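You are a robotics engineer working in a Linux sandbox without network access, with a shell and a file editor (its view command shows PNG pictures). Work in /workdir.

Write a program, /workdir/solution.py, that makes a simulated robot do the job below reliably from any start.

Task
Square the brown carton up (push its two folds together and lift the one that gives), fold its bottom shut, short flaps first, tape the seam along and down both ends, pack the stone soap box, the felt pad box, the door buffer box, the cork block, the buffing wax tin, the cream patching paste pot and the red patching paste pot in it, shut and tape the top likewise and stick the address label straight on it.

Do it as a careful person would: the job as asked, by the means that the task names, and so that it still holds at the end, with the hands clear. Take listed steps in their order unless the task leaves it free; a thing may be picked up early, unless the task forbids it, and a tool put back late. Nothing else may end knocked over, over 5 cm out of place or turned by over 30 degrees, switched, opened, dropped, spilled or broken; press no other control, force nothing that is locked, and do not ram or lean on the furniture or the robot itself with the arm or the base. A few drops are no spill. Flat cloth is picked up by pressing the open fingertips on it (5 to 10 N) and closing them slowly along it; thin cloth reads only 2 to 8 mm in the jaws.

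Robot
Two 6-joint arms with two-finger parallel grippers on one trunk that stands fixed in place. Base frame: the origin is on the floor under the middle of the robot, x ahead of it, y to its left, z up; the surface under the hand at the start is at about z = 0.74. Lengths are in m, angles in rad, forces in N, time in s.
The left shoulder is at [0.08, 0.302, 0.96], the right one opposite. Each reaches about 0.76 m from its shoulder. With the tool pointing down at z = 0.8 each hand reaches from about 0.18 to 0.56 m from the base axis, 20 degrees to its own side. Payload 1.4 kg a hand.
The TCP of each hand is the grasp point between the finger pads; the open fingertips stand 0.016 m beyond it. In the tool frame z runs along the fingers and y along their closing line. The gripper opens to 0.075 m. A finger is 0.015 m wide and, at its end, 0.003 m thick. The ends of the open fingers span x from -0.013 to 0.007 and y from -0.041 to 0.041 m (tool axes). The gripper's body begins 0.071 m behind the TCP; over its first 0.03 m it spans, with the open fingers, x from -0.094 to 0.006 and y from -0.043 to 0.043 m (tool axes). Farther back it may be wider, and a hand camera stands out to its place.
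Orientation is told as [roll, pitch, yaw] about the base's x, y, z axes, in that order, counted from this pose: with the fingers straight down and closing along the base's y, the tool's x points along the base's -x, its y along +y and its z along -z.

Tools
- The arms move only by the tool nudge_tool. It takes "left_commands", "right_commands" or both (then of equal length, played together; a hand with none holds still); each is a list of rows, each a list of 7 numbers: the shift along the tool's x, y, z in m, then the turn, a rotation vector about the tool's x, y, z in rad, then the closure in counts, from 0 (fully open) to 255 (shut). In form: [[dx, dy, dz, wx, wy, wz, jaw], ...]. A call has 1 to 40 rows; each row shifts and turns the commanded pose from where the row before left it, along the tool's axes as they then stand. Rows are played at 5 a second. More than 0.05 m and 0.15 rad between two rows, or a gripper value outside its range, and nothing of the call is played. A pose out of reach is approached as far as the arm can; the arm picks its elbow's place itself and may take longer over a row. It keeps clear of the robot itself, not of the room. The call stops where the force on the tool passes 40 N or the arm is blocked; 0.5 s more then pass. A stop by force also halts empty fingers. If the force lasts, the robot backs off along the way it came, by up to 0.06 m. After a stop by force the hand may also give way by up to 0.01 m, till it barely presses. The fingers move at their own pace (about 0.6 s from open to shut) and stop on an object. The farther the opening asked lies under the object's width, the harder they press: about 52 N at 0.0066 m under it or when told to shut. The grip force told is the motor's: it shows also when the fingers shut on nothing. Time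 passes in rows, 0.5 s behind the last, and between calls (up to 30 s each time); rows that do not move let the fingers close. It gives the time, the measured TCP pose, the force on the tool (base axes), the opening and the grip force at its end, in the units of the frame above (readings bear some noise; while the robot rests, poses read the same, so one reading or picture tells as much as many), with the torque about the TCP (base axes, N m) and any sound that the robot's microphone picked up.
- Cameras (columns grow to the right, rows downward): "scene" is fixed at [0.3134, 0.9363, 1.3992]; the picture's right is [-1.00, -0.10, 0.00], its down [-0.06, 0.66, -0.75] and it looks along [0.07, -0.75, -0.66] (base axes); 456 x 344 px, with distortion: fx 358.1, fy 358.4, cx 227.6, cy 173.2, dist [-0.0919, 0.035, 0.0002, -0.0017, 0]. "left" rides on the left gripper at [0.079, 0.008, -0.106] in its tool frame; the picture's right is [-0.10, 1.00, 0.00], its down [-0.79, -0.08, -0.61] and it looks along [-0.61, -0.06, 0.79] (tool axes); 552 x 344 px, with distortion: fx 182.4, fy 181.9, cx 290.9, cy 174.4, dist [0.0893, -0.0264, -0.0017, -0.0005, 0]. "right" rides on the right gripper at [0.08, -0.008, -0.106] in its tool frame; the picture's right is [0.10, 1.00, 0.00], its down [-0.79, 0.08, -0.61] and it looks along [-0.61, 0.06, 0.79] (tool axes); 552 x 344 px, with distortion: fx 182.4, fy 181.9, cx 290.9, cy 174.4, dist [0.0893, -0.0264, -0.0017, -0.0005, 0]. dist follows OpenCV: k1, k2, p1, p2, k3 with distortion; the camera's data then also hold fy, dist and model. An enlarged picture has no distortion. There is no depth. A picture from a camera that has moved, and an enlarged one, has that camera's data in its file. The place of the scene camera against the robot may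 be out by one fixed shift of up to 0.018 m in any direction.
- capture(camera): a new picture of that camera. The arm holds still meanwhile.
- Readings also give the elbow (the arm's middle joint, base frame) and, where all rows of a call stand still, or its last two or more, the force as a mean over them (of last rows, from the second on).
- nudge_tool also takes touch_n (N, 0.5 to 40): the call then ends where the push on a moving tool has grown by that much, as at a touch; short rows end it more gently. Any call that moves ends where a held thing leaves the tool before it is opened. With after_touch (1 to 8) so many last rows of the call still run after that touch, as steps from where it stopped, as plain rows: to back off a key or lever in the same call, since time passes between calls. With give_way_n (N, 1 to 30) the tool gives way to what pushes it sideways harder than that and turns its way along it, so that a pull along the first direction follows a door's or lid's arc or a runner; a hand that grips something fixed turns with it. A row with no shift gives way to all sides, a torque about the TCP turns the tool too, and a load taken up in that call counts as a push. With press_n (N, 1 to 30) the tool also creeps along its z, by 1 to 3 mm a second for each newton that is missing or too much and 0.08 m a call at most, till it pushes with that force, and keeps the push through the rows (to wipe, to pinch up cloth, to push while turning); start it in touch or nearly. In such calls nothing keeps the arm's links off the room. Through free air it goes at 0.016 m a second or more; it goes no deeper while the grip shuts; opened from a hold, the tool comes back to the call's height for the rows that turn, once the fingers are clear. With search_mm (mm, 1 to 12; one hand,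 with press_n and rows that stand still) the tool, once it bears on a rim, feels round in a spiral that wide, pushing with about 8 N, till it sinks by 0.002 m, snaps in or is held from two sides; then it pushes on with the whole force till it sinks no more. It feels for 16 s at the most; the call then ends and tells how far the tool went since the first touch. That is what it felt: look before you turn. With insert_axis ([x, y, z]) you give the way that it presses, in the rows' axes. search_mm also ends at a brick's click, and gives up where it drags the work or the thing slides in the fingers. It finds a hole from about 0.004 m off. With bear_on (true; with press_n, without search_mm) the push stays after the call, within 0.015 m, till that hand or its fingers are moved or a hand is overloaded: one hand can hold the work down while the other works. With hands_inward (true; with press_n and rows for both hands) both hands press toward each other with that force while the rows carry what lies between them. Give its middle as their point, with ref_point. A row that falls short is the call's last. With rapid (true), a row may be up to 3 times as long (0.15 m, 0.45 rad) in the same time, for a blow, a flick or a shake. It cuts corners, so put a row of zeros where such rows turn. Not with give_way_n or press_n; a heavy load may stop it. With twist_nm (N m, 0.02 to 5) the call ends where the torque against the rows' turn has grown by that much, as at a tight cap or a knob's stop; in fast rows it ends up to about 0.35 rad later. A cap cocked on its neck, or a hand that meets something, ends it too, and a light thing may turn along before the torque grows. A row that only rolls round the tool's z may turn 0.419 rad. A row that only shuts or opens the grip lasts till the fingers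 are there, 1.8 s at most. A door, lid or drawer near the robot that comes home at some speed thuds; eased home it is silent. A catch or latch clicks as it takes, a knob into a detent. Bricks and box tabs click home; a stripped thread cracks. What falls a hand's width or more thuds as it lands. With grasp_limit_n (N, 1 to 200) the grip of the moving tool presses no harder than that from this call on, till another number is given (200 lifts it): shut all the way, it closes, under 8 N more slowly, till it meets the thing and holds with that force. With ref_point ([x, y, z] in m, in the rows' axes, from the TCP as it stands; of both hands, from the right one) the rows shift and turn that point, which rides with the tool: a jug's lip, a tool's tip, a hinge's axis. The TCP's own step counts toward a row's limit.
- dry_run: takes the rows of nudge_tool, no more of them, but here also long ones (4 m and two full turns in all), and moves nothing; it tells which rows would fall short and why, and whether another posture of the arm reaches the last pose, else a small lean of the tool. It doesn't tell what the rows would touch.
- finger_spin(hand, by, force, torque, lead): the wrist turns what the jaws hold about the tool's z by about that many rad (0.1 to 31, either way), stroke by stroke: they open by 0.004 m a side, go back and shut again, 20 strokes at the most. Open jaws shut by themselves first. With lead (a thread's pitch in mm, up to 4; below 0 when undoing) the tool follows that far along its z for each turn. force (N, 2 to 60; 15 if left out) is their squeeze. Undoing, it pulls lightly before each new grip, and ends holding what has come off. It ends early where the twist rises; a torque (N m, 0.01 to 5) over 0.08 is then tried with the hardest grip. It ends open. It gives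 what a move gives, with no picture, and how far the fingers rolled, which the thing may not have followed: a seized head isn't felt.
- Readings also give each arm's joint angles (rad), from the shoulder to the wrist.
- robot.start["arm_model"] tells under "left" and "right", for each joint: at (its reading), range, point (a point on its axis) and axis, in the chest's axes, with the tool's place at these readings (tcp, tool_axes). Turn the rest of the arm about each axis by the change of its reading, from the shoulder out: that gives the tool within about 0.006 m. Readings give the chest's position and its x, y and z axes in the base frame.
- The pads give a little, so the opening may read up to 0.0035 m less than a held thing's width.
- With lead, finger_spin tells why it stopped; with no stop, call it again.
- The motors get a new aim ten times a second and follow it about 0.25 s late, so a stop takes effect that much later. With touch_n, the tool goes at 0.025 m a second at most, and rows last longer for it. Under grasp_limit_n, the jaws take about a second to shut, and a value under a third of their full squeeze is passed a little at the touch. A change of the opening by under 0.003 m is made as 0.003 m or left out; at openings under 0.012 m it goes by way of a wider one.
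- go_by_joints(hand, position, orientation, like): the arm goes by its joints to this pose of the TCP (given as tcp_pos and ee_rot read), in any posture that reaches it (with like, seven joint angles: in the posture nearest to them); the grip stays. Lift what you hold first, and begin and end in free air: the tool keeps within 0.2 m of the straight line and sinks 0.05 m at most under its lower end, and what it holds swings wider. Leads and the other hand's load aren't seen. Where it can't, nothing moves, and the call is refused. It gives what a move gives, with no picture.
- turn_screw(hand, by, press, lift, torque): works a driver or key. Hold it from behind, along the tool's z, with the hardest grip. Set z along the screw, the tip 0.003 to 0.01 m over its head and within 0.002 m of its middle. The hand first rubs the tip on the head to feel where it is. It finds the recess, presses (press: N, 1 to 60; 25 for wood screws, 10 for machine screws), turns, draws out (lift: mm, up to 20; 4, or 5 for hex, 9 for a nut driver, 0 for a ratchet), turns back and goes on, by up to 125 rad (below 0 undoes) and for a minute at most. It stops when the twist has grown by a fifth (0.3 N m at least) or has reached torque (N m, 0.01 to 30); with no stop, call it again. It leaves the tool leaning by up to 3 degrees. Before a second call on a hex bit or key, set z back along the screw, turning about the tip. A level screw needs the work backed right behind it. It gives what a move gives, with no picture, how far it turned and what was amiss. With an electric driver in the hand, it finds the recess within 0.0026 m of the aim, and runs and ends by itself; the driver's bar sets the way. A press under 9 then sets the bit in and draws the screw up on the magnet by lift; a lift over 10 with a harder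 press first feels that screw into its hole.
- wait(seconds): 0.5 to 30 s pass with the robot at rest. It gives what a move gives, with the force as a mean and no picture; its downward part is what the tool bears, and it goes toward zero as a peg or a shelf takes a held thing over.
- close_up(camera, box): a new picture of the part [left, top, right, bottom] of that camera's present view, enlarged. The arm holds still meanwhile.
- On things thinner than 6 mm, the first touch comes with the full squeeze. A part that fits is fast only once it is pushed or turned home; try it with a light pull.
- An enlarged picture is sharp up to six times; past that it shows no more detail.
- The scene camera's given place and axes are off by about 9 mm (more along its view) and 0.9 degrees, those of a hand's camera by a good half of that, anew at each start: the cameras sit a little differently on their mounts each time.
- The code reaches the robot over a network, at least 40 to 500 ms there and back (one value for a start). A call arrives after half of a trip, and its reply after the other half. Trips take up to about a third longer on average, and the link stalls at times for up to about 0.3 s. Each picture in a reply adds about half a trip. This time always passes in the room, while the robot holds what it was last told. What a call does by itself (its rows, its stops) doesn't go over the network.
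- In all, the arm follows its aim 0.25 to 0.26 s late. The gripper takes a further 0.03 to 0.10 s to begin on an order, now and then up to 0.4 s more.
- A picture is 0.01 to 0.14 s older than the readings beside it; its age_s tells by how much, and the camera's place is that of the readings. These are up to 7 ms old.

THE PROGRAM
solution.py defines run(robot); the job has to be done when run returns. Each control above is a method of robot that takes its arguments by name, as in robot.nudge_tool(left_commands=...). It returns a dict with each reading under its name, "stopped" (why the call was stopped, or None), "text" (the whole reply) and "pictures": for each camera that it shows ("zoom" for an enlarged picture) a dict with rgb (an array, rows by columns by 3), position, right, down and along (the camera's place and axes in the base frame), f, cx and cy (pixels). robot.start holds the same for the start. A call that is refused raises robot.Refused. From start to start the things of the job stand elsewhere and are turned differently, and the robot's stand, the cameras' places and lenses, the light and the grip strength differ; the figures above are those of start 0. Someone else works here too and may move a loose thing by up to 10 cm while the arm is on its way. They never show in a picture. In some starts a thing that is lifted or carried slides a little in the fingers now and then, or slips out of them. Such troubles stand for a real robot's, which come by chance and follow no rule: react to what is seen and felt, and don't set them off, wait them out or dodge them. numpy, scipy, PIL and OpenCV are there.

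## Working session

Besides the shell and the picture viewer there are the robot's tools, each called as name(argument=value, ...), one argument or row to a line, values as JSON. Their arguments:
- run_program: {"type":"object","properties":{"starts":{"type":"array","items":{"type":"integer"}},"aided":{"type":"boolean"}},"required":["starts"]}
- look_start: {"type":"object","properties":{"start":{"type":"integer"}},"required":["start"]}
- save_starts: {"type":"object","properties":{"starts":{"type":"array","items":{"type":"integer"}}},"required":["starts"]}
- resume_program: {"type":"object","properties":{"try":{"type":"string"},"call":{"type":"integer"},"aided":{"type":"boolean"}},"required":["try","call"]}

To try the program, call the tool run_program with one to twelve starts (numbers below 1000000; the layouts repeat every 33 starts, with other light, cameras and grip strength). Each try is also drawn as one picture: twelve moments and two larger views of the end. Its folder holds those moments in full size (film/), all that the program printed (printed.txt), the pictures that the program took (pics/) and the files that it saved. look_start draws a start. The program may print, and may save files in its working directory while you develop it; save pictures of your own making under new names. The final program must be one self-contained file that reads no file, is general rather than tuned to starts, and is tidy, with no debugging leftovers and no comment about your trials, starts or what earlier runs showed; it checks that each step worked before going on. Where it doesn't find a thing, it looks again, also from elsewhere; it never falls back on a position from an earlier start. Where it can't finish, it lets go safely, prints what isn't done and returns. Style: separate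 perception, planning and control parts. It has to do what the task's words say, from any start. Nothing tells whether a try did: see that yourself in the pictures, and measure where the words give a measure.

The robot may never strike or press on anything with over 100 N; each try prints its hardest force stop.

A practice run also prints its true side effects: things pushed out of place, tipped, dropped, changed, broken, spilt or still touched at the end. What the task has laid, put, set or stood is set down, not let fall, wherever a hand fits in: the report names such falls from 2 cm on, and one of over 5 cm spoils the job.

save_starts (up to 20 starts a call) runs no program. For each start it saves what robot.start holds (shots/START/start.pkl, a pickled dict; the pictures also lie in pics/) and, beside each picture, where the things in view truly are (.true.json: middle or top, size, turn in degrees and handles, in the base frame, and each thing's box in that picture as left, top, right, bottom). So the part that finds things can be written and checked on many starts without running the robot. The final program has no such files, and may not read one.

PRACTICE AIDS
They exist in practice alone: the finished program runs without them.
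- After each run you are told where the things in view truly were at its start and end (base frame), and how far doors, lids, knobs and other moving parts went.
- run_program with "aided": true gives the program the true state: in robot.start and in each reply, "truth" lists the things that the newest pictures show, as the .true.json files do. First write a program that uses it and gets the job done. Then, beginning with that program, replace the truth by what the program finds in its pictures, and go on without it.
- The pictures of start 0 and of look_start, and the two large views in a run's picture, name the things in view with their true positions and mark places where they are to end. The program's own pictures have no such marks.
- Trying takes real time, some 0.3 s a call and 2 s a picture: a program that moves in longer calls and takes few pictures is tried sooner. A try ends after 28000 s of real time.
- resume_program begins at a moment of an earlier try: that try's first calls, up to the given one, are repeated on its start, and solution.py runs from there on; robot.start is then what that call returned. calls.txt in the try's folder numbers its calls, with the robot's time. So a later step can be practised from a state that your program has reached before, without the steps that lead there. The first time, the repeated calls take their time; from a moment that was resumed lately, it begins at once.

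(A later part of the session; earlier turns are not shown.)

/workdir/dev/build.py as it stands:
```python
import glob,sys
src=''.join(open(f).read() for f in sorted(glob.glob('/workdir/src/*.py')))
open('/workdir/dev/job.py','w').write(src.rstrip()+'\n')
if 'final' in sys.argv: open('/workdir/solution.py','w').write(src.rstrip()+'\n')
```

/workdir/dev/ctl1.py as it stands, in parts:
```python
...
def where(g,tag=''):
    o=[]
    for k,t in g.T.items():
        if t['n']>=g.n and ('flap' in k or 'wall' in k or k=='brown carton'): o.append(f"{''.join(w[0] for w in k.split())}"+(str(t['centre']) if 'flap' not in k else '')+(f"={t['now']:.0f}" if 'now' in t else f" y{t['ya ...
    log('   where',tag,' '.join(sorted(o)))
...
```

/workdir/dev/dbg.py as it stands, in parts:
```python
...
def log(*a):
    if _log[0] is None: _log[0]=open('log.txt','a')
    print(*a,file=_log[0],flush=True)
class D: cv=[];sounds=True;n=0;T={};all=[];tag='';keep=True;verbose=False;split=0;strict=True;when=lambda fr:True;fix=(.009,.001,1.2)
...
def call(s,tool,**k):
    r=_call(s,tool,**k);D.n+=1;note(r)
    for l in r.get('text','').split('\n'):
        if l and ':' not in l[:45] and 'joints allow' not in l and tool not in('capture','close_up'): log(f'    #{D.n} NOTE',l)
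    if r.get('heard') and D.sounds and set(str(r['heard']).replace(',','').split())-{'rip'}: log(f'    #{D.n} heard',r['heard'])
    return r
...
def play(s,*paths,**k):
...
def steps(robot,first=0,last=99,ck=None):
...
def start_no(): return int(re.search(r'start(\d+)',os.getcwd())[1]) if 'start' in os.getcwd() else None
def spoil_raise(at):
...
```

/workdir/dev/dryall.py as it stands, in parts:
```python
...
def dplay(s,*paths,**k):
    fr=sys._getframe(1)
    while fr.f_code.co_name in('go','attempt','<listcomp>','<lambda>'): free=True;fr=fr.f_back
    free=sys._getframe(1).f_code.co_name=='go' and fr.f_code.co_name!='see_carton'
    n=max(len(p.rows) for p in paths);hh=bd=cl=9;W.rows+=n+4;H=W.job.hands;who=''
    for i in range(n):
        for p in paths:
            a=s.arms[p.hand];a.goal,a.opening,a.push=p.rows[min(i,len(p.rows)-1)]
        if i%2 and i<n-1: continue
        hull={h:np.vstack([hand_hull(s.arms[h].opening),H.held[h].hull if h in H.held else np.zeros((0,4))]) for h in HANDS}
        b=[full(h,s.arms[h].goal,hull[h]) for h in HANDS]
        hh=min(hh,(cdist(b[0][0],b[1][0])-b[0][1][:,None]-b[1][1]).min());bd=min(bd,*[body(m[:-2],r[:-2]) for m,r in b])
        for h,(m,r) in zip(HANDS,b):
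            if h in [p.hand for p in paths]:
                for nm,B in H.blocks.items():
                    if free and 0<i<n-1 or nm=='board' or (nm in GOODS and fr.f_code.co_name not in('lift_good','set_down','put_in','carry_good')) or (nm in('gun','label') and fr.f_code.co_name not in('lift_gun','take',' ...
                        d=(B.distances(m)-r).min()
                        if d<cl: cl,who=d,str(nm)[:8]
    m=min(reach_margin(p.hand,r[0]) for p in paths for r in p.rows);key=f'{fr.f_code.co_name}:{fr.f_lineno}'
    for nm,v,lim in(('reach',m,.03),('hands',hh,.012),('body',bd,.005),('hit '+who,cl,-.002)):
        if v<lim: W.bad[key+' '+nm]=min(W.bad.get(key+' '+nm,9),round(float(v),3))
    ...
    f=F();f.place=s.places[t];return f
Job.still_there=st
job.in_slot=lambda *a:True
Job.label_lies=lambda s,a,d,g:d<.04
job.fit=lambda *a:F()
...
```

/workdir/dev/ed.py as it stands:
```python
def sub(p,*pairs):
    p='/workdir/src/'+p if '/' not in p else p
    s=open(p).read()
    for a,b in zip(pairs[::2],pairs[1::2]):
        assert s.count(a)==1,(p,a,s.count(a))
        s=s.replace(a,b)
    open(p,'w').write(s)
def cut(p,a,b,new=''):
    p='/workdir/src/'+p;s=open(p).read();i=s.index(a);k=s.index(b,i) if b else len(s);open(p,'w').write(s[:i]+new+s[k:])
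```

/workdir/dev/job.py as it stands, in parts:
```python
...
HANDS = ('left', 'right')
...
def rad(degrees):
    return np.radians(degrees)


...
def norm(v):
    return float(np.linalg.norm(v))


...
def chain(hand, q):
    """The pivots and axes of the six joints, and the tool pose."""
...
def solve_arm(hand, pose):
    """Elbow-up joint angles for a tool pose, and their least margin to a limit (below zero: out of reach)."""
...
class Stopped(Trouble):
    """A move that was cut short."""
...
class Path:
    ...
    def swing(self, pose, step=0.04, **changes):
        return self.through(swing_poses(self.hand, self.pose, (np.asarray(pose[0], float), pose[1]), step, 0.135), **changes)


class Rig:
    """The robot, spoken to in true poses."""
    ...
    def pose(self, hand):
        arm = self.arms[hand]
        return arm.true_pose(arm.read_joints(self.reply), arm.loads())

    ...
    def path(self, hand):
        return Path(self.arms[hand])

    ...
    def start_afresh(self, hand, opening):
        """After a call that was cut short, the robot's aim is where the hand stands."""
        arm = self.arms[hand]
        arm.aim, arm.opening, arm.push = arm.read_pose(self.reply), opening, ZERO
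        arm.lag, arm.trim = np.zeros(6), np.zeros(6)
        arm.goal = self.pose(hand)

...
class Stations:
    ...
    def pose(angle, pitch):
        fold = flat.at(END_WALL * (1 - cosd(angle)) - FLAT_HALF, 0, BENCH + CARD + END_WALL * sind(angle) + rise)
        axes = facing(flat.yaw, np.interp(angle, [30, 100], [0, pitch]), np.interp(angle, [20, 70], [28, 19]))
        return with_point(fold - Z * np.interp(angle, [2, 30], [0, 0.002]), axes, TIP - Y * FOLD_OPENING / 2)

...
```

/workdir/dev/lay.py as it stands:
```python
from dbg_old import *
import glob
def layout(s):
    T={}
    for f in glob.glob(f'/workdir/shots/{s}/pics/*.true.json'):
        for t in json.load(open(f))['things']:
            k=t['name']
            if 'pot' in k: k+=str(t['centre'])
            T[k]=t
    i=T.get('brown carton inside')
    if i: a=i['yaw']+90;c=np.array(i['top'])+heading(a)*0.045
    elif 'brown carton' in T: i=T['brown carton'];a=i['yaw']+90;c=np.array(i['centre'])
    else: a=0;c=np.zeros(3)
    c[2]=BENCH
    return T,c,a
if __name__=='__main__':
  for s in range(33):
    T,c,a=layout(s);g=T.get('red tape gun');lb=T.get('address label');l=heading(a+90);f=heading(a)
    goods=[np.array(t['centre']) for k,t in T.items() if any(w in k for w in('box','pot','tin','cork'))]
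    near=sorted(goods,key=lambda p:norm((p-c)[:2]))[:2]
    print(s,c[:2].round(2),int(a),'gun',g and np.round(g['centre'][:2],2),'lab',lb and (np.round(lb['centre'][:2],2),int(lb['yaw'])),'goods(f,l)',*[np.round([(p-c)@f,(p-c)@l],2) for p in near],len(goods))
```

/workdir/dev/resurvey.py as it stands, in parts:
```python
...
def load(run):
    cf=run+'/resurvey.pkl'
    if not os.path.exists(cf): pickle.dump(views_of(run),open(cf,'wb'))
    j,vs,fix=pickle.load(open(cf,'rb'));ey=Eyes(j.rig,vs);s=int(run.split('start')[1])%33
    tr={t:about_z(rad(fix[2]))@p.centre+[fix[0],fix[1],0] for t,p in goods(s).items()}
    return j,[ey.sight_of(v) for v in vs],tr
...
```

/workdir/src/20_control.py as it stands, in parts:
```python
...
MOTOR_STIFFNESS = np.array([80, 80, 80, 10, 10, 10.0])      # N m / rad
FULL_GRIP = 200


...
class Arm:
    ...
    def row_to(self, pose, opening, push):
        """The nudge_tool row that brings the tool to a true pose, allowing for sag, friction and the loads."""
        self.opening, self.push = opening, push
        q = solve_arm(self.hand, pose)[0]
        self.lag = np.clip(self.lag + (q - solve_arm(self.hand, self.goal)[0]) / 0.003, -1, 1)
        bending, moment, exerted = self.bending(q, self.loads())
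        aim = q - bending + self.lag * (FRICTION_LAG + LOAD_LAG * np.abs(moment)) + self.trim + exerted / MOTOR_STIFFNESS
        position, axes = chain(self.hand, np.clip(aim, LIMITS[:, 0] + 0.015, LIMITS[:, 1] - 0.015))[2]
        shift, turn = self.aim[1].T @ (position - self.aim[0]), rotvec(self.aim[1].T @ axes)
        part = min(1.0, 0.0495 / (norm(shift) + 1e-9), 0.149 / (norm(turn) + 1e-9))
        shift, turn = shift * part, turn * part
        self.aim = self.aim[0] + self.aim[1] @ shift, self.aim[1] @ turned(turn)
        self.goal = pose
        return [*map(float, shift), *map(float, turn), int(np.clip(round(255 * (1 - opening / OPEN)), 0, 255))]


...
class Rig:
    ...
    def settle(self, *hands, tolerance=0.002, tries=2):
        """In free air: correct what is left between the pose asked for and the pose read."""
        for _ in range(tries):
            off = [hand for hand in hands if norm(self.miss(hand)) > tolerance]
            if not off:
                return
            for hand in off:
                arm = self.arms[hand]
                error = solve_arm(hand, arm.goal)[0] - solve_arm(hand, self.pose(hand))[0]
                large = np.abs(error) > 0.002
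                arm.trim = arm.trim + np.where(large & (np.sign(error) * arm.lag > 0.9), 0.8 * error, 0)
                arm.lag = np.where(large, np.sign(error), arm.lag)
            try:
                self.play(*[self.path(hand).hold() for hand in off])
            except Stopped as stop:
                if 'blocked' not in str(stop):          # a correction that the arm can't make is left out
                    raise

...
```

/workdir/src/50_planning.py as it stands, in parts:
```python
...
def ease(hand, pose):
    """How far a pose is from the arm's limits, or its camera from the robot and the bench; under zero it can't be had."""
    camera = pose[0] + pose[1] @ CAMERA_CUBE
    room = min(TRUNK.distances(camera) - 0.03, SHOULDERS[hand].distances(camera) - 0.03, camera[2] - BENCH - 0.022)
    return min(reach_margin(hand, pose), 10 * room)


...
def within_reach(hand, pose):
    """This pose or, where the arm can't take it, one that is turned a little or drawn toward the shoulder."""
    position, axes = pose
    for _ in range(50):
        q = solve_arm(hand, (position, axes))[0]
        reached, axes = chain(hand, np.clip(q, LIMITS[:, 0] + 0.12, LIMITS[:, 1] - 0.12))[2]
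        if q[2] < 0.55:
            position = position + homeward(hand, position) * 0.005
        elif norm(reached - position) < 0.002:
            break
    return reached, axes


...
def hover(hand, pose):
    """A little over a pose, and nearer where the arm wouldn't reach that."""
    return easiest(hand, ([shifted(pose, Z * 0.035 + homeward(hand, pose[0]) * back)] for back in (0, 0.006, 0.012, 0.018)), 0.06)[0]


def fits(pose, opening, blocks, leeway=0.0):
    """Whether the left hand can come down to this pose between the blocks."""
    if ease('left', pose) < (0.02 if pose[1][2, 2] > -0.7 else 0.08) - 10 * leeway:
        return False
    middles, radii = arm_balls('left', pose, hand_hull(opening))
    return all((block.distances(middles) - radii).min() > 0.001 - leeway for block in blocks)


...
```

resume_program(
  try="102_start76",
  call=425,
)

```text
start 76: the program ran to its end; ended at 1043 s after 24 calls; force stops 0; side effects: none; picture: runs/109_start76/film.png
truly, at the start (base frame, m): brown carton middle [0.447, 0.146, 0.742], turned -86.0 degrees; stone soap box middle [0.539, 0.503, 0.754], turned 157.0 degrees; brown carton inside top [0.403, 0.143, 0.818], turned -86.0 degrees; felt pad box middle [0.513, 0.591, 0.756], turned -93.0 degrees; door buffer box middle [0.496, 0.377, 0.752], turned 171.0 degrees; cork block middle [0.696, 0.24, 0.753], turned 18.0 degrees; buffing wax tin middle [0.405, 0.355, 0.755], turned 99.0 degrees; patching paste pot middle [0.569, 0.398, 0.76], turned 101.0 degrees; patching paste pot middle [0.402, 0.431, 0.76], turned 163.0 degrees; address label middle [0.541, -0.383, 0.815], turned -128.0 degrees; brown carton back bottom flap middle [0.37, -0.01, 0.751], turned to 0.0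 degrees (shut 90.0, open 0.0); brown carton front bottom flap middle [0.359, 0.139, 0.742], turned to 0.0 degrees (shut 90.0, open 0.0); brown carton left bottom flap middle [0.36, 0.175, 0.748], turned to 0.0 degrees (shut 90.0, open 0.0); brown carton back wall middle [0.459, -0.003, 0.751], turned to 178.0 degrees (shut 90.0, open 0.0); brown carton left wall middle [0.445, 0.181, 0.748], turned to 2.0 degrees (shut 90.0, open 0.0); brown carton back top flap middle [0.547, 0.003, 0.751], turned to 0.0 degrees (shut 90.0, open 0.0)
truly, at the end (base frame, m): brown carton middle [0.538, 0.041, 0.792], turned -69.0 degrees; door buffer box middle [0.476, 0.091, 0.76], turned 109.0 degrees; cork block middle [0.707, 0.299, 0.753], turned 29.0 degrees; patching paste pot middle [0.566, 0.398, 0.76], turned 101.0 degrees; patching paste pot middle [0.402, 0.431, 0.76], turned 163.0 degrees; address label middle [0.541, -0.383, 0.815], turned -128.0 degrees; brown carton left top flap middle [0.416, 0.143, 0.862], turned to -52.3 degrees (shut 90.0, open 0.0); brown carton front top flap middle [0.537, 0.041, 0.881], turned to 1.0 degrees (shut 90.0, open 0.0); brown carton left wall middle [0.428, 0.116, 0.792], turned to 87.4 degrees (shut 90.0, open 0.0); red tape gun middle [0.39, -0.545, 0.769], turned 28.0 degrees; brown carton right top flap middle [0.518, -0.121, 0.864], turned to -50.1 degrees (shut 90.0, open 0.0); label feeder middle [0.561, -0.399, 0.777], turned -128.0 degrees; brown carton left bottom flap middle [0.443, 0.08, 0.746], turned to 89.9 degrees (shut 90.0, open 0.0); brown carton back top flap middle [0.397, -0.019, 0.881], turned to 1.0 degrees (shut 90.0, open 0.0); brown carton front bottom flap middle [0.502, 0.028, 0.742], turned to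 90.2 degrees (shut 90.0, open 0.0); brown carton right wall middle [0.507, -0.094, 0.792], turned to 87.4 degrees (shut 90.0, open 0.0)
truly, parts that move: brown carton back bottom flap turns from 90 (shut) to 0 (open) degrees: 0 at the start, 0 to 0 on the way, 0 at the end; brown carton front bottom flap turns from 90 (shut) to 0 (open) degrees: 0 at the start, 0 to 90.2 on the way, 90.2 at the end; brown carton left bottom flap turns from 90 (shut) to 0 (open) degrees: 0 at the start, 0 to 89.9 on the way, 89.9 at the end; brown carton back wall turns from 90 (shut) to 0 (open) degrees: 178 at the start, 178 to 178 on the way, 178 at the end; brown carton left wall turns from 90 (shut) to 0 (open) degrees: 2 at the start, 2 to 87.4 on the way, 87.4 at the end; brown carton back top flap turns from 90 (shut) to 0 (open) degrees: 0 at the start, 0 to 1 on the way, 1 at the end; brown carton left top flap turns from 90 (shut) to 0 (open) degrees: -52.3 at the start, -52.3 to -52.3 on the way, -52.3 at the end; brown carton front top flap turns from 90 (shut) to 0 (open) degrees: 1 at the start, 1 to 1 on the way, 1 at the end
```

```bash
cd /workdir; cat runs/109_start76/log.txt | cut -c1-220
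```

```text
   age 0.047 read pitch -18.6 z 1.0561 edge 162
   age 0.046 read pitch -17.4 z 1.0551 edge 169
   age 0.035 read pitch -18.6 z 1.0482 edge 167
   age 0.048 read pitch -20.7 z 1.0406 edge 167
   age 0.032 read pitch -25.7 z 1.0214 edge 159
   age 0.045 read pitch -24.2 z 1.0272 edge 155
   age 0.034 read pitch -24.2 z 1.0272 edge 155
   age 0.023 read pitch -24.2 z 1.0272 edge 155
   age 0.046 read pitch -24.2 z 1.0272 edge 155
   age 0.021 read pitch -24.2 z 1.0272 edge 155
nudge 1035.3 [-0.009, 0.942, 0.0, 0.511, 1.197, 1.546, -0.014] [10.3, -0.6, 2.5] [0.0, 0.07, -0.01] 0.0 0.0 
   age 0.045 read pitch -24.2 z 1.0272 edge 155
   age 0.044 read pitch -24.2 z 1.0273 edge 155
nudge 1037.1 [-0.009, 0.942, 0.0, 0.511, 1.197, 1.546, -0.014] [9.4, 1.0, 3.6] [-0.06, 0.08, -0.01] 0.0 0.0 
   age 0.021 read pitch -24.2 z 1.0273 edge 155
   age 0.02 read pitch -24.2 z 1.0273 edge 155
nudge 1039.0 [-0.009, 0.942, 0.0, 0.511, 1.197, 1.546, -0.014] [9.3, 0.5, 3.1] [0.01, 0.08, -0.04] 0.0 0.1 
   age 0.02 read pitch -24.2 z 1.0274 edge 155
   age 0.042 read pitch -24.2 z 1.0274 edge 155
back 1041.0 [-0.009, 0.881, 0.0, 0.503, 1.243, 1.546, -0.014] [0.3, 0.2, -3.5] [-0.01, -0.21, -0.03] 0.0 0.0 
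   age 0.035 read pitch -22.1 z 1.0567 edge 141
   age 0.048 read pitch -22.1 z 1.0568 edge 141
   age 0.033 read pitch -22.1 z 1.0568 edge 141
   age 0.032 read pitch -22.1 z 1.0569 edge 141
```

```bash
cd /workdir; cat > solution.py <<'EOF'
import sys; sys.path.insert(0,'/workdir/dev')
from dbg import *
def run(robot):
    g=Rig(robot);D.keep=False
    for base in ((0,48,67,89,0),(-8,62,25,60,-45)):
      for q3 in (50,42,36,31,26):
        q=rad([base[0],base[1]+(36-q3)/2,q3,base[2]+(36-q3)/2,base[3],base[4]]);pose=chain('left',q)[2]
        o=[]
        try:
            g.play(g.path('left').swing(pose,opening=0))
            for i in range(4):
                r=g.reply;o.append('%s F%.0f'%(np.degrees(np.array(r['left_joint angles'])[[1,3,4]]).round(1),norm(r['left_wrist_force'])))
                r=g.call('wait',seconds=1)
                if r['stopped']: raise Stopped(r['stopped'])
        except Stopped as e: o.append(str(e)[:60]);g.start_afresh('left',0)
        log(q3,'z%.2f'%pose[0][2],*o)
EOF
```

```text
(no output)
```

run_program(
  starts=[76],
)

```text
start 76: the program ran to its end; ended at 85 s after 50 calls; force stops 0; side effects: none; picture: runs/110_start76/film.png
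truly, at the start (base frame, m): brown carton middle [0.447, 0.146, 0.742], turned -86.0 degrees; stone soap box middle [0.539, 0.503, 0.754], turned 157.0 degrees; brown carton inside top [0.403, 0.143, 0.818], turned -86.0 degrees; felt pad box middle [0.513, 0.591, 0.756], turned -93.0 degrees; door buffer box middle [0.496, 0.377, 0.752], turned 171.0 degrees; cork block middle [0.696, 0.24, 0.753], turned 18.0 degrees; buffing wax tin middle [0.405, 0.355, 0.755], turned 99.0 degrees; patching paste pot middle [0.569, 0.398, 0.76], turned 101.0 degrees; patching paste pot middle [0.402, 0.431, 0.76], turned 163.0 degrees; address label middle [0.541, -0.383, 0.815], turned -128.0 degrees; brown carton back bottom flap middle [0.37, -0.01, 0.751], turned to 0.0 degrees (shut 90.0, open 0.0); brown carton front bottom flap middle [0.359, 0.139, 0.742], turned to 0.0 degrees (shut 90.0, open 0.0); brown carton left bottom flap middle [0.36, 0.175, 0.748], turned to 0.0 degrees (shut 90.0, open 0.0); brown carton back wall middle [0.459, -0.003, 0.751], turned to 178.0 degrees (shut 90.0, open 0.0); brown carton left wall middle [0.445, 0.181, 0.748], turned to 2.0 degrees (shut 90.0, open 0.0); brown carton back top flap middle [0.547, 0.003, 0.751], turned to 0.0 degrees (shut 90.0, open 0.0)
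truly, at the end (base frame, m): brown carton middle [0.447, 0.146, 0.742], turned -86.0 degrees; stone soap box middle [0.539, 0.503, 0.754], turned 157.0 degrees; brown carton inside top [0.403, 0.143, 0.818], turned -86.0 degrees; felt pad box middle [0.513, 0.591, 0.756], turned -93.0 degrees; door buffer box middle [0.496, 0.377, 0.752], turned 171.0 degrees; cork block middle [0.696, 0.24, 0.753], turned 18.0 degrees; buffing wax tin middle [0.405, 0.355, 0.755], turned 99.0 degrees; patching paste pot middle [0.569, 0.398, 0.76], turned 101.0 degrees; patching paste pot middle [0.402, 0.431, 0.76], turned 163.0 degrees; address label middle [0.541, -0.383, 0.815], turned -128.0 degrees; brown carton back bottom flap middle [0.37, -0.01, 0.751], turned to 0.0 degrees (shut 90.0, open 0.0); brown carton front bottom flap middle [0.359, 0.139, 0.742], turned to 0.0 degrees (shut 90.0, open 0.0); brown carton left top flap middle [0.529, 0.188, 0.748], turned to 0.0 degrees (shut 90.0, open 0.0); brown carton left bottom flap middle [0.36, 0.175, 0.748], turned to 0.0 degrees (shut 90.0, open 0.0); brown carton back wall middle [0.459, -0.003, 0.751], turned to 178.0 degrees (shut 90.0, open 0.0); brown carton front top flap middle [0.536, 0.153, 0.742], turned to 0.0 degrees (shut 90.0, open 0.0)
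truly, parts that move: brown carton back bottom flap turns from 90 (shut) to 0 (open) degrees: 0 at the start, 0 to 0 on the way, 0 at the end; brown carton front bottom flap turns from 90 (shut) to 0 (open) degrees: 0 at the start, 0 to 0 on the way, 0 at the end; brown carton left bottom flap turns from 90 (shut) to 0 (open) degrees: 0 at the start, 0 to 0 on the way, 0 at the end; brown carton back wall turns from 90 (shut) to 0 (open) degrees: 178 at the start, 178 to 178 on the way, 178 at the end; brown carton left wall turns from 90 (shut) to 0 (open) degrees: 2 at the start, 2 to 2 on the way, 2 at the end; brown carton back top flap turns from 90 (shut) to 0 (open) degrees: 0 at the start, 0 to 0 on the way, 0 at the end; brown carton left top flap turns from 90 (shut) to 0 (open) degrees: 0 at the start, 0 to 0 on the way, 0 at the end; brown carton front top flap turns from 90 (shut) to 0 (open) degrees: 0 at the start, 0 to 0 on the way, 0 at the end
```

```bash
cd /workdir; cat runs/110_start76/log.txt | cut -c1-220; cat runs/110_start76/printed.txt
```

```text
50 z0.98 [41.1 49.2 59.3] F11 [41.1 48.7 59.3] F10 [41.1 48.7 59.3] F10 [41.1 48.7 59.3] F9
42 z0.99 [45.  41.  64.2] F13 [45.1 40.2 64.6] F7 [45.1 40.2 64.6] F6 [45.1 40.2 64.7] F6
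36 z0.99 [47.8 35.6 67. ] F13 [47.8 34.9 67.2] F11 [47.8 34.9 67.2] F10 [47.8 34.9 67.2] F10
31 z0.99 [49.7 31.6 68.9] F12 [49.8 31.  69.1] F11 [49.8 30.9 69.1] F10 [49.8 30.9 69.1] F9
26 z0.99 [51.9 30.4 68.7] F35 [53.8 30.6 69.5] F11 [53.7 30.6 69.5] F11 [53.7 30.7 69.5] F12
50 z0.95 [55.4 51.  17.4] F3 [55.4 51.  16.9] F3 [55.4 51.  16.9] F3 [55.4 51.1 16.9] F2
42 z0.95 [59.4 43.3 20.9] F15 [59.3 42.7 21.2] F14 [59.4 42.7 21.2] F14 [59.4 42.6 21.2] F13
36 z0.96 [61.8 38.5 23.6] F16 [61.8 37.8 23.7] F12 [61.8 37.8 23.7] F12 [61.8 37.7 23.7] F11
31 z0.96 [64.  34.3 25.7] F15 [64.  33.5 25.7] F12 [64.  33.5 25.7] F12 [64.  33.5 25.7] F12
26 z0.96 [66.  32.1 27.3] F27 [66.1 33.8 27.7] F43 [66.1 33.8 27.7] F43 [66.1 33.8 27.7] F43
```

```bash
cd /workdir/dev; python3 - <<'EOF'
s=open('dryall.py').read()
s=s.replace("for nm,v,lim in(('reach',m,.03),","q3=min(np.degrees(solve_arm(p.hand,r[0])[0][2]) for p in paths for r in p.rows)/1000\n    for nm,v,lim in(('q3',q3,.040),('reach',m,.03),")
open('dryall.py','w').write(s)
EOF
(python3 dryall.py 0 3 6 10 4 5 & python3 dryall.py 1 2 8 12 7 9 & python3 dryall.py 13 14 15 17 11 16 & wait) | sed "s/'roll:20.. hands': 0.008, //; s/'roll:20.. body': 0.0, //"
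```

```text
1  744s cpu7 (305,-420,70.0) {'clamp:1974 q3': 0.037, 'set_down:1857 q3': 0.036, 'carry_good:2370 q3': 0.038, 'lift_good:2037 q3': 0.035, 'lift_good:2039 q3': 0.035, 'lift_good:2045 q3': 0.037, 'clamp:1962 q3': 0.036, 'press_label:2141 hands': -0.013}
13  792s cpu7 (320,-345,40.0) {'lift_good:2045 q3': 0.033, 'clamp:1974 q3': 0.037, 'set_down:1857 q3': 0.032, 'put_in:2051 q3': 0.037, 'clamp:1962 q3': 0.036, 'press_label:2141 hands': -0.013}
0  784s cpu8 (305,-390,70.0) {'drag:2428 q3': 0.04, 'clamp:1974 q3': 0.037, 'set_down:1857 q3': 0.036, 'carry_good:2370 q3': 0.033, 'lift_good:2037 q3': 0.033, 'lift_good:2039 q3': 0.037, 'lift_good:2045 q3': 0.032, 'put_in:2051 q3': 0.036, 'clamp:1962 q3': 0.036, 'lay_label:2146 hands': 0.009, 'press_label:2141 hands': -0.013}
14  793s cpu8 (395,-390,60.0) {'carry_good:2370 q3': 0.037, 'lift_good:2037 q3': 0.037, 'run_tape:2098 q3': 0.036}
2  781s cpu8 (380,-390,60.0) {'drag:2428 q3': 0.032, 'carry_good:2370 q3': 0.032, 'put_in:2051 q3': 0.034}
3  807s cpu9 (305,-375,40.0) {}
15  823s cpu10 (395,-405,60.0) {'lift_good:2039 q3': 0.038}
6  799s cpu9 (275,-390,60.0) {'see_carton:2326 q3': 0.039}
8  821s cpu10 (410,-420,70.0) {'lift_good:2045 q3': 0.032, 'lay_label:2146 hands': 0.009}
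17  788s cpu8 (380,-390,60.0) {'put_in:2051 q3': 0.032}
10  773s cpu8 (410,-540,40.0) {'run_tape:2098 q3': 0.035, 'lay_label:2146 q3': 0.037, 'lay_label:2146 hands': 0.004, 'lay_label:2149 q3': 0.038, 'press_label:2141 hands': -0.02}
12  772s cpu8 (380,-405,70.0) {}
11  769s cpu7 (425,-540,50.0) {'drag:2428 q3': 0.032, 'drag_flat:1886 q3': 0.038, 'lay_label:2146 hands': 0.009}
4  768s cpu7 (395,-420,70.0) {}
7  785s cpu8 (350,-345,30.0) {'run_tape:2098 q3': 0.036}
5  762s cpu7 (380,-390,70.0) {}
16 ? 752s cpu7 (335,-390,70.0) {}
9  819s cpu7 (425,-420,60.0) {'take_label:2544 q3': 0.037}
```

```bash
cd /workdir/dev; cat > /tmp/e1.py <<'EOF'
from ed import *
sub('20_control.py',"FULL_GRIP = 200\n","""LEAST_BEND = rad(33)                                        # aimed straighter at the elbow, the arm strains and misreads
FULL_GRIP = 200
""","""        position, axes = chain(self.hand, np.clip(aim,""","""        aim += max(0, LEAST_BEND - aim[2]) * np.array([0, -0.5, 1, -0.5, 0, 0])
        position, axes = chain(self.hand, np.clip(aim,""",
"arm.trim = arm.trim + np.where(large & (np.sign(error) * arm.lag > 0.9), 0.8 * error, 0)",
"arm.trim = np.clip(arm.trim + 0.8 * error * (large & (np.sign(error) * arm.lag > 0.9)), -0.02, 0.02)")
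sub('50_planning.py',"if q[2] < 0.55:","if q[2] < LEAST_BEND + 0.07:",
"for back in (0, 0.006, 0.012, 0.018)), 0.06)[0]","for back in (0, 0.006, 0.012, 0.018)), 0.09)[0]",
"if ease('left', pose) < (0.02 if pose[1][2, 2] > -0.7 else 0.08) - 10 * leeway:","if ease('left', pose) < 0.08 - 10 * leeway:")
EOF
PYTHONPATH=. python3 /tmp/e1.py; python3 build.py; sed -i 's/q3,.040/q3,.033/' dryall.py; cat > t.py <<'EOF'
from dbg import *
import glob
for f in sorted(glob.glob('../runs/09[5-9]*/ck_11.pkl')+glob.glob('../runs/10*/ck_11.pkl')):
    j=pickle.load(open(f,'rb'))[0];print(f[8:20],*[np.degrees(j.rig.arms[h].trim).round(1) for h in HANDS],*[np.degrees(j.rig.arms[h].offset[2]+j.rig.arms[h].give[2]*5.5).round(1) for h in HANDS])
EOF
python3 t.py
(python3 dryall.py $(seq 0 10) & python3 dryall.py $(seq 11 21) & python3 dryall.py $(seq 22 32) & wait) | sed "s/'roll:2... hands': 0.008, //; s/'roll:2... body': 0.0, //; s/'press_label:2... hands': -0.013//" | cut -c1-200
```

```text
099_start70/ [ 0.2 -0.5  0.3  0.1  0.2  0.4] [ 0.1  0.3 -0.5  0.3 -0.6  0. ] 0.3 0.3
099_start71/ [-0.1  0.5 -1.8  1.3 -0.1 -0.4] [-0.4  0.5 -0.5 -0.  -0.8 -0.4] -0.2 -0.1
099_start72/ [ 0.2  0.1 -0.5  0.3  0.4  0. ] [-0.2 -0.1 -0.2  0.8 -0.4 -0.4] -0.3 0.3
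102_start75/ [-0.1  0.2 -0.7  0.6 -0.1 -0.1] [ 0.4  0.4 -0.5 -0.4 -0.3  0.3] 0.5 0.1
22  771s cpu7 (515,-465,50.0) {'press_label:2143 hands': -0.022}
11  769s cpu7 (425,-540,50.0) {'lay_label:2148 hands': 0.009, }
0  784s cpu8 (305,-390,70.0) {'lay_label:2148 hands': 0.009, }
12  772s cpu6 (380,-405,70.0) {}
1  744s cpu7 (305,-420,70.0) {}
23  777s cpu8 (350,-420,60.0) {}
13  793s cpu7 (320,-345,40.0) {}
24  787s cpu6 (350,-390,70.0) {}
14  793s cpu5 (395,-390,60.0) {}
25  808s cpu6 (320,-375,60.0) {}
15  822s cpu6 (395,-405,60.0) {}
16 ? 752s cpu5 (335,-390,70.0) {}
17  788s cpu5 (380,-390,60.0) {}
18  780s cpu5 (410,-420,60.0) {}
19  795s cpu6 (320,-390,70.0) {}
20  764s cpu5 (410,-405,70.0) {}
21  789s cpu6 (380,-540,40.0) {}Traceback (most recent call last):
  File "/workdir/dev/dryall.py", line 69, in <module>
    j,o=dry(s);new={k:v for k,v in W.bad.items() if k not in seen or v<seen[k]-.004};seen.update(new)
        ~~~^^^
  File "/workdir/dev/dryall.py", line 62, in dry
    f()
    ~^^
  File "/workdir/dev/job.py", line 2536, in pack
    until(lambda: not self.loose_goods(), pack_one, 24, "the goods can't all be packed")
    ~~~~~^^^^^^^^^^^^^^^^^^^^^^^^^^^^^^^^^^^^^^^^^^^^^^^^^^^^^^^^^^^^^^^^^^^^^^^^^^^^^^^
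  File "/workdir/dev/job.py", line 2172, in until
    move()
    ~~~~^^
  File "/workdir/dev/job.py", line 2526, in pack_one
    if any(self.move_good(good, True) or self.move_good(good, False) for good in ready):
       ~~~^^^^^^^^^^^^^^^^^^^^^^^^^^^^^^^^^^^^^^^^^^^^^^^^^^^^^^^^^^^^^^^^^^^^^^^^^^^^^
  File "/workdir/dev/job.py", line 2526, in <genexpr>
    if any(self.move_good(good, True) or self.move_good(good, False) for good in ready):
                                         ~~~~~~~~~~~~~~^^^^^^^^^^^^^
  File "/workdir/dev/job.py", line 2349, in move_good
    return self.pull_nearer(good)
           ~~~~~~~~~~~~~~~~^^^^^^
  File "/workdir/dev/job.py", line 2367, in pull_nearer
    self.find(good)
    ~~~~~~~~~^^^^^^
  File "/workdir/dev/job.py", line 2307, in find
    if not self.search(thing):
           ~~~~~~~~~~~^^^^^^^
  File "/workdir/dev/job.py", line 2300, in search
    place = find_things([thing], sights, self.room_for(thing), enough).get(thing)
            ~~~~~~~~~~~^^^^^^^^^^^^^^^^^^^^^^^^^^^^^^^^^^^^^^^^^^^^^^^
  File "/workdir/dev/job.py", line 1218, in find_things
    candidates += [(thing, found) for found in FIGURES[thing].candidates(sights, chart, allowed, 8 if thing in GOODS else 3)]
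                                               ~~~~~~~~~~~~~~~~~~~~~~~~~^^^^^^^^^^^^^^^^^^^^^^^^^^^^^^^^^^^^^^^^^^^^^^^^^^^^
  File "/workdir/dev/job.py", line 1179, in candidates
    for guess in self.guesses(sights, chart, allowed)[:count]:
                 ~~~~~~~~~~~~^^^^^^^^^^^^^^^^^^^^^^^^
  File "/workdir/dev/job.py", line 1161, in guesses
    likeness = colour_chart(sights, self.colour, chart, self.z)[0].astype(np.float32)
               ~~~~~~~~~~~~^^^^^^^^^^^^^^^^^^^^^^^^^^^^^^^^^^^^
  File "/workdir/dev/job.py", line 1136, in colour_chart
    weight = sight.sharpness(points)
             ^^^^^^^^^^^^^^^
AttributeError: 'NoneType' object has no attribute 'sharpness'
Traceback (most recent call last):
  File "/workdir/dev/dryall.py", line 69, in <module>
    j,o=dry(s);new={k:v for k,v in W.bad.items() if k not in seen or v<seen[k]-.004};seen.update(new)
        ~~~^^^
  File "/workdir/dev/dryall.py", line 62, in dry
    f()
    ~^^
  File "/workdir/dev/job.py", line 2536, in pack
    until(lambda: not self.loose_goods(), pack_one, 24, "the goods can't all be packed")
    ~~~~~^^^^^^^^^^^^^^^^^^^^^^^^^^^^^^^^^^^^^^^^^^^^^^^^^^^^^^^^^^^^^^^^^^^^^^^^^^^^^^^
  File "/workdir/dev/job.py", line 2172, in until
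    move()
    ~~~~^^
  File "/workdir/dev/job.py", line 2526, in pack_one
    if any(self.move_good(good, True) or self.move_good(good, False) for good in ready):
       ~~~^^^^^^^^^^^^^^^^^^^^^^^^^^^^^^^^^^^^^^^^^^^^^^^^^^^^^^^^^^^^^^^^^^^^^^^^^^^^^
  File "/workdir/dev/job.py", line 2526, in <genexpr>
    if any(self.move_good(good, True) or self.move_good(good, False) for good in ready):
                                         ~~~~~~~~~~~~~~^^^^^^^^^^^^^
  File "/workdir/dev/job.py", line 2349, in move_good
    return self.pull_nearer(good)
           ~~~~~~~~~~~~~~~~^^^^^^
  File "/workdir/dev/job.py", line 2367, in pull_nearer
    self.find(good)
    ~~~~~~~~~^^^^^^
  File "/workdir/dev/job.py", line 2307, in find
    if not self.search(thing):
           ~~~~~~~~~~~^^^^^^^
  File "/workdir/dev/job.py", line 2300, in search
    place = find_things([thing], sights, self.room_for(thing), enough).get(thing)
            ~~~~~~~~~~~^^^^^^^^^^^^^^^^^^^^^^^^^^^^^^^^^^^^^^^^^^^^^^^
  File "/workdir/dev/job.py", line 1218, in find_things
    candidates += [(thing, found) for found in FIGURES[thing].candidates(sights, chart, allowed, 8 if thing in GOODS else 3)]
                                               ~~~~~~~~~~~~~~~~~~~~~~~~~^^^^^^^^^^^^^^^^^^^^^^^^^^^^^^^^^^^^^^^^^^^^^^^^^^^^
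  File "/workdir/dev/job.py", line 1179, in candidates
    for guess in self.guesses(sights, chart, allowed)[:count]:
                 ~~~~~~~~~~~~^^^^^^^^^^^^^^^^^^^^^^^^
  File "/workdir/dev/job.py", line 1161, in guesses
    likeness = colour_chart(sights, self.colour, chart, self.z)[0].astype(np.float32)
               ~~~~~~~~~~~~^^^^^^^^^^^^^^^^^^^^^^^^^^^^^^^^^^^^
  File "/workdir/dev/job.py", line 1136, in colour_chart
    weight = sight.sharpness(points)
             ^^^^^^^^^^^^^^^
AttributeError: 'NoneType' object has no attribute 'sharpness'
```

```bash
cd /workdir/dev; cat > /tmp/e1.py <<'EOF'
from ed import *
sub('50_planning.py',"if ease('left', pose) < 0.08 - 10 * leeway:","if ease('left', pose) < (0.04 if pose[1][2, 2] > -0.7 else 0.08) - 10 * leeway:")
s=open('dryall.py').read()
s=s.replace("Job.still_there=st\n","Job.still_there=st\nJob.search=lambda s,t:print('  search',t) or True\n")
open('dryall.py','w').write(s)
EOF
PYTHONPATH=. python3 /tmp/e1.py; python3 build.py; (python3 dryall.py $(seq 2 10) & python3 dryall.py $(seq 26 32) & wait) | sed "s/'roll:2... hands': 0.008, //; s/'roll:2... body': 0.0, //; s/'press_label:2... hands': -0.013//" | cut -c1-200
```

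```text
2  782s cpu4 (380,-390,60.0) {'lift_good:2039 q3': 0.032, 'lift_good:2041 q3': 0.032, }
26  812s cpu5 (425,-420,60.0) {'lift_good:2039 q3': 0.032, 'lift_good:2041 q3': 0.032, }
27  773s cpu5 (320,-390,70.0) {}
3  807s cpu6 (305,-375,40.0) {}
28  775s cpu5 (425,-420,60.0) {}
4  768s cpu5 (395,-420,70.0) {}
29  777s cpu5 (455,-495,50.0) {}
5  762s cpu5 (380,-390,70.0) {}
30  798s cpu6 (380,-585,50.0) {}
6  799s cpu6 (275,-390,60.0) {}
31  794s cpu6 (305,-540,30.0) {}
7  785s cpu7 (350,-345,30.0) {}
32  777s cpu5 (305,-375,60.0) {}
8  821s cpu6 (410,-420,70.0) {'lay_label:2148 hands': 0.009}
9  820s cpu6 (425,-420,60.0) {}
10  773s cpu6 (410,-540,40.0) {'lay_label:2148 hands': 0.004, 'press_label:2143 hands': -0.02}
```

```bash
cd /workdir; nproc; cat > solution.py <<'EOF'
import sys; sys.path.insert(0,'/workdir/dev')
from dbg import *
def run(robot):
    n=start_no()
    if n==80: spoil_raise(50)
    steps(robot,0,11)
EOF
```

```text
2
```

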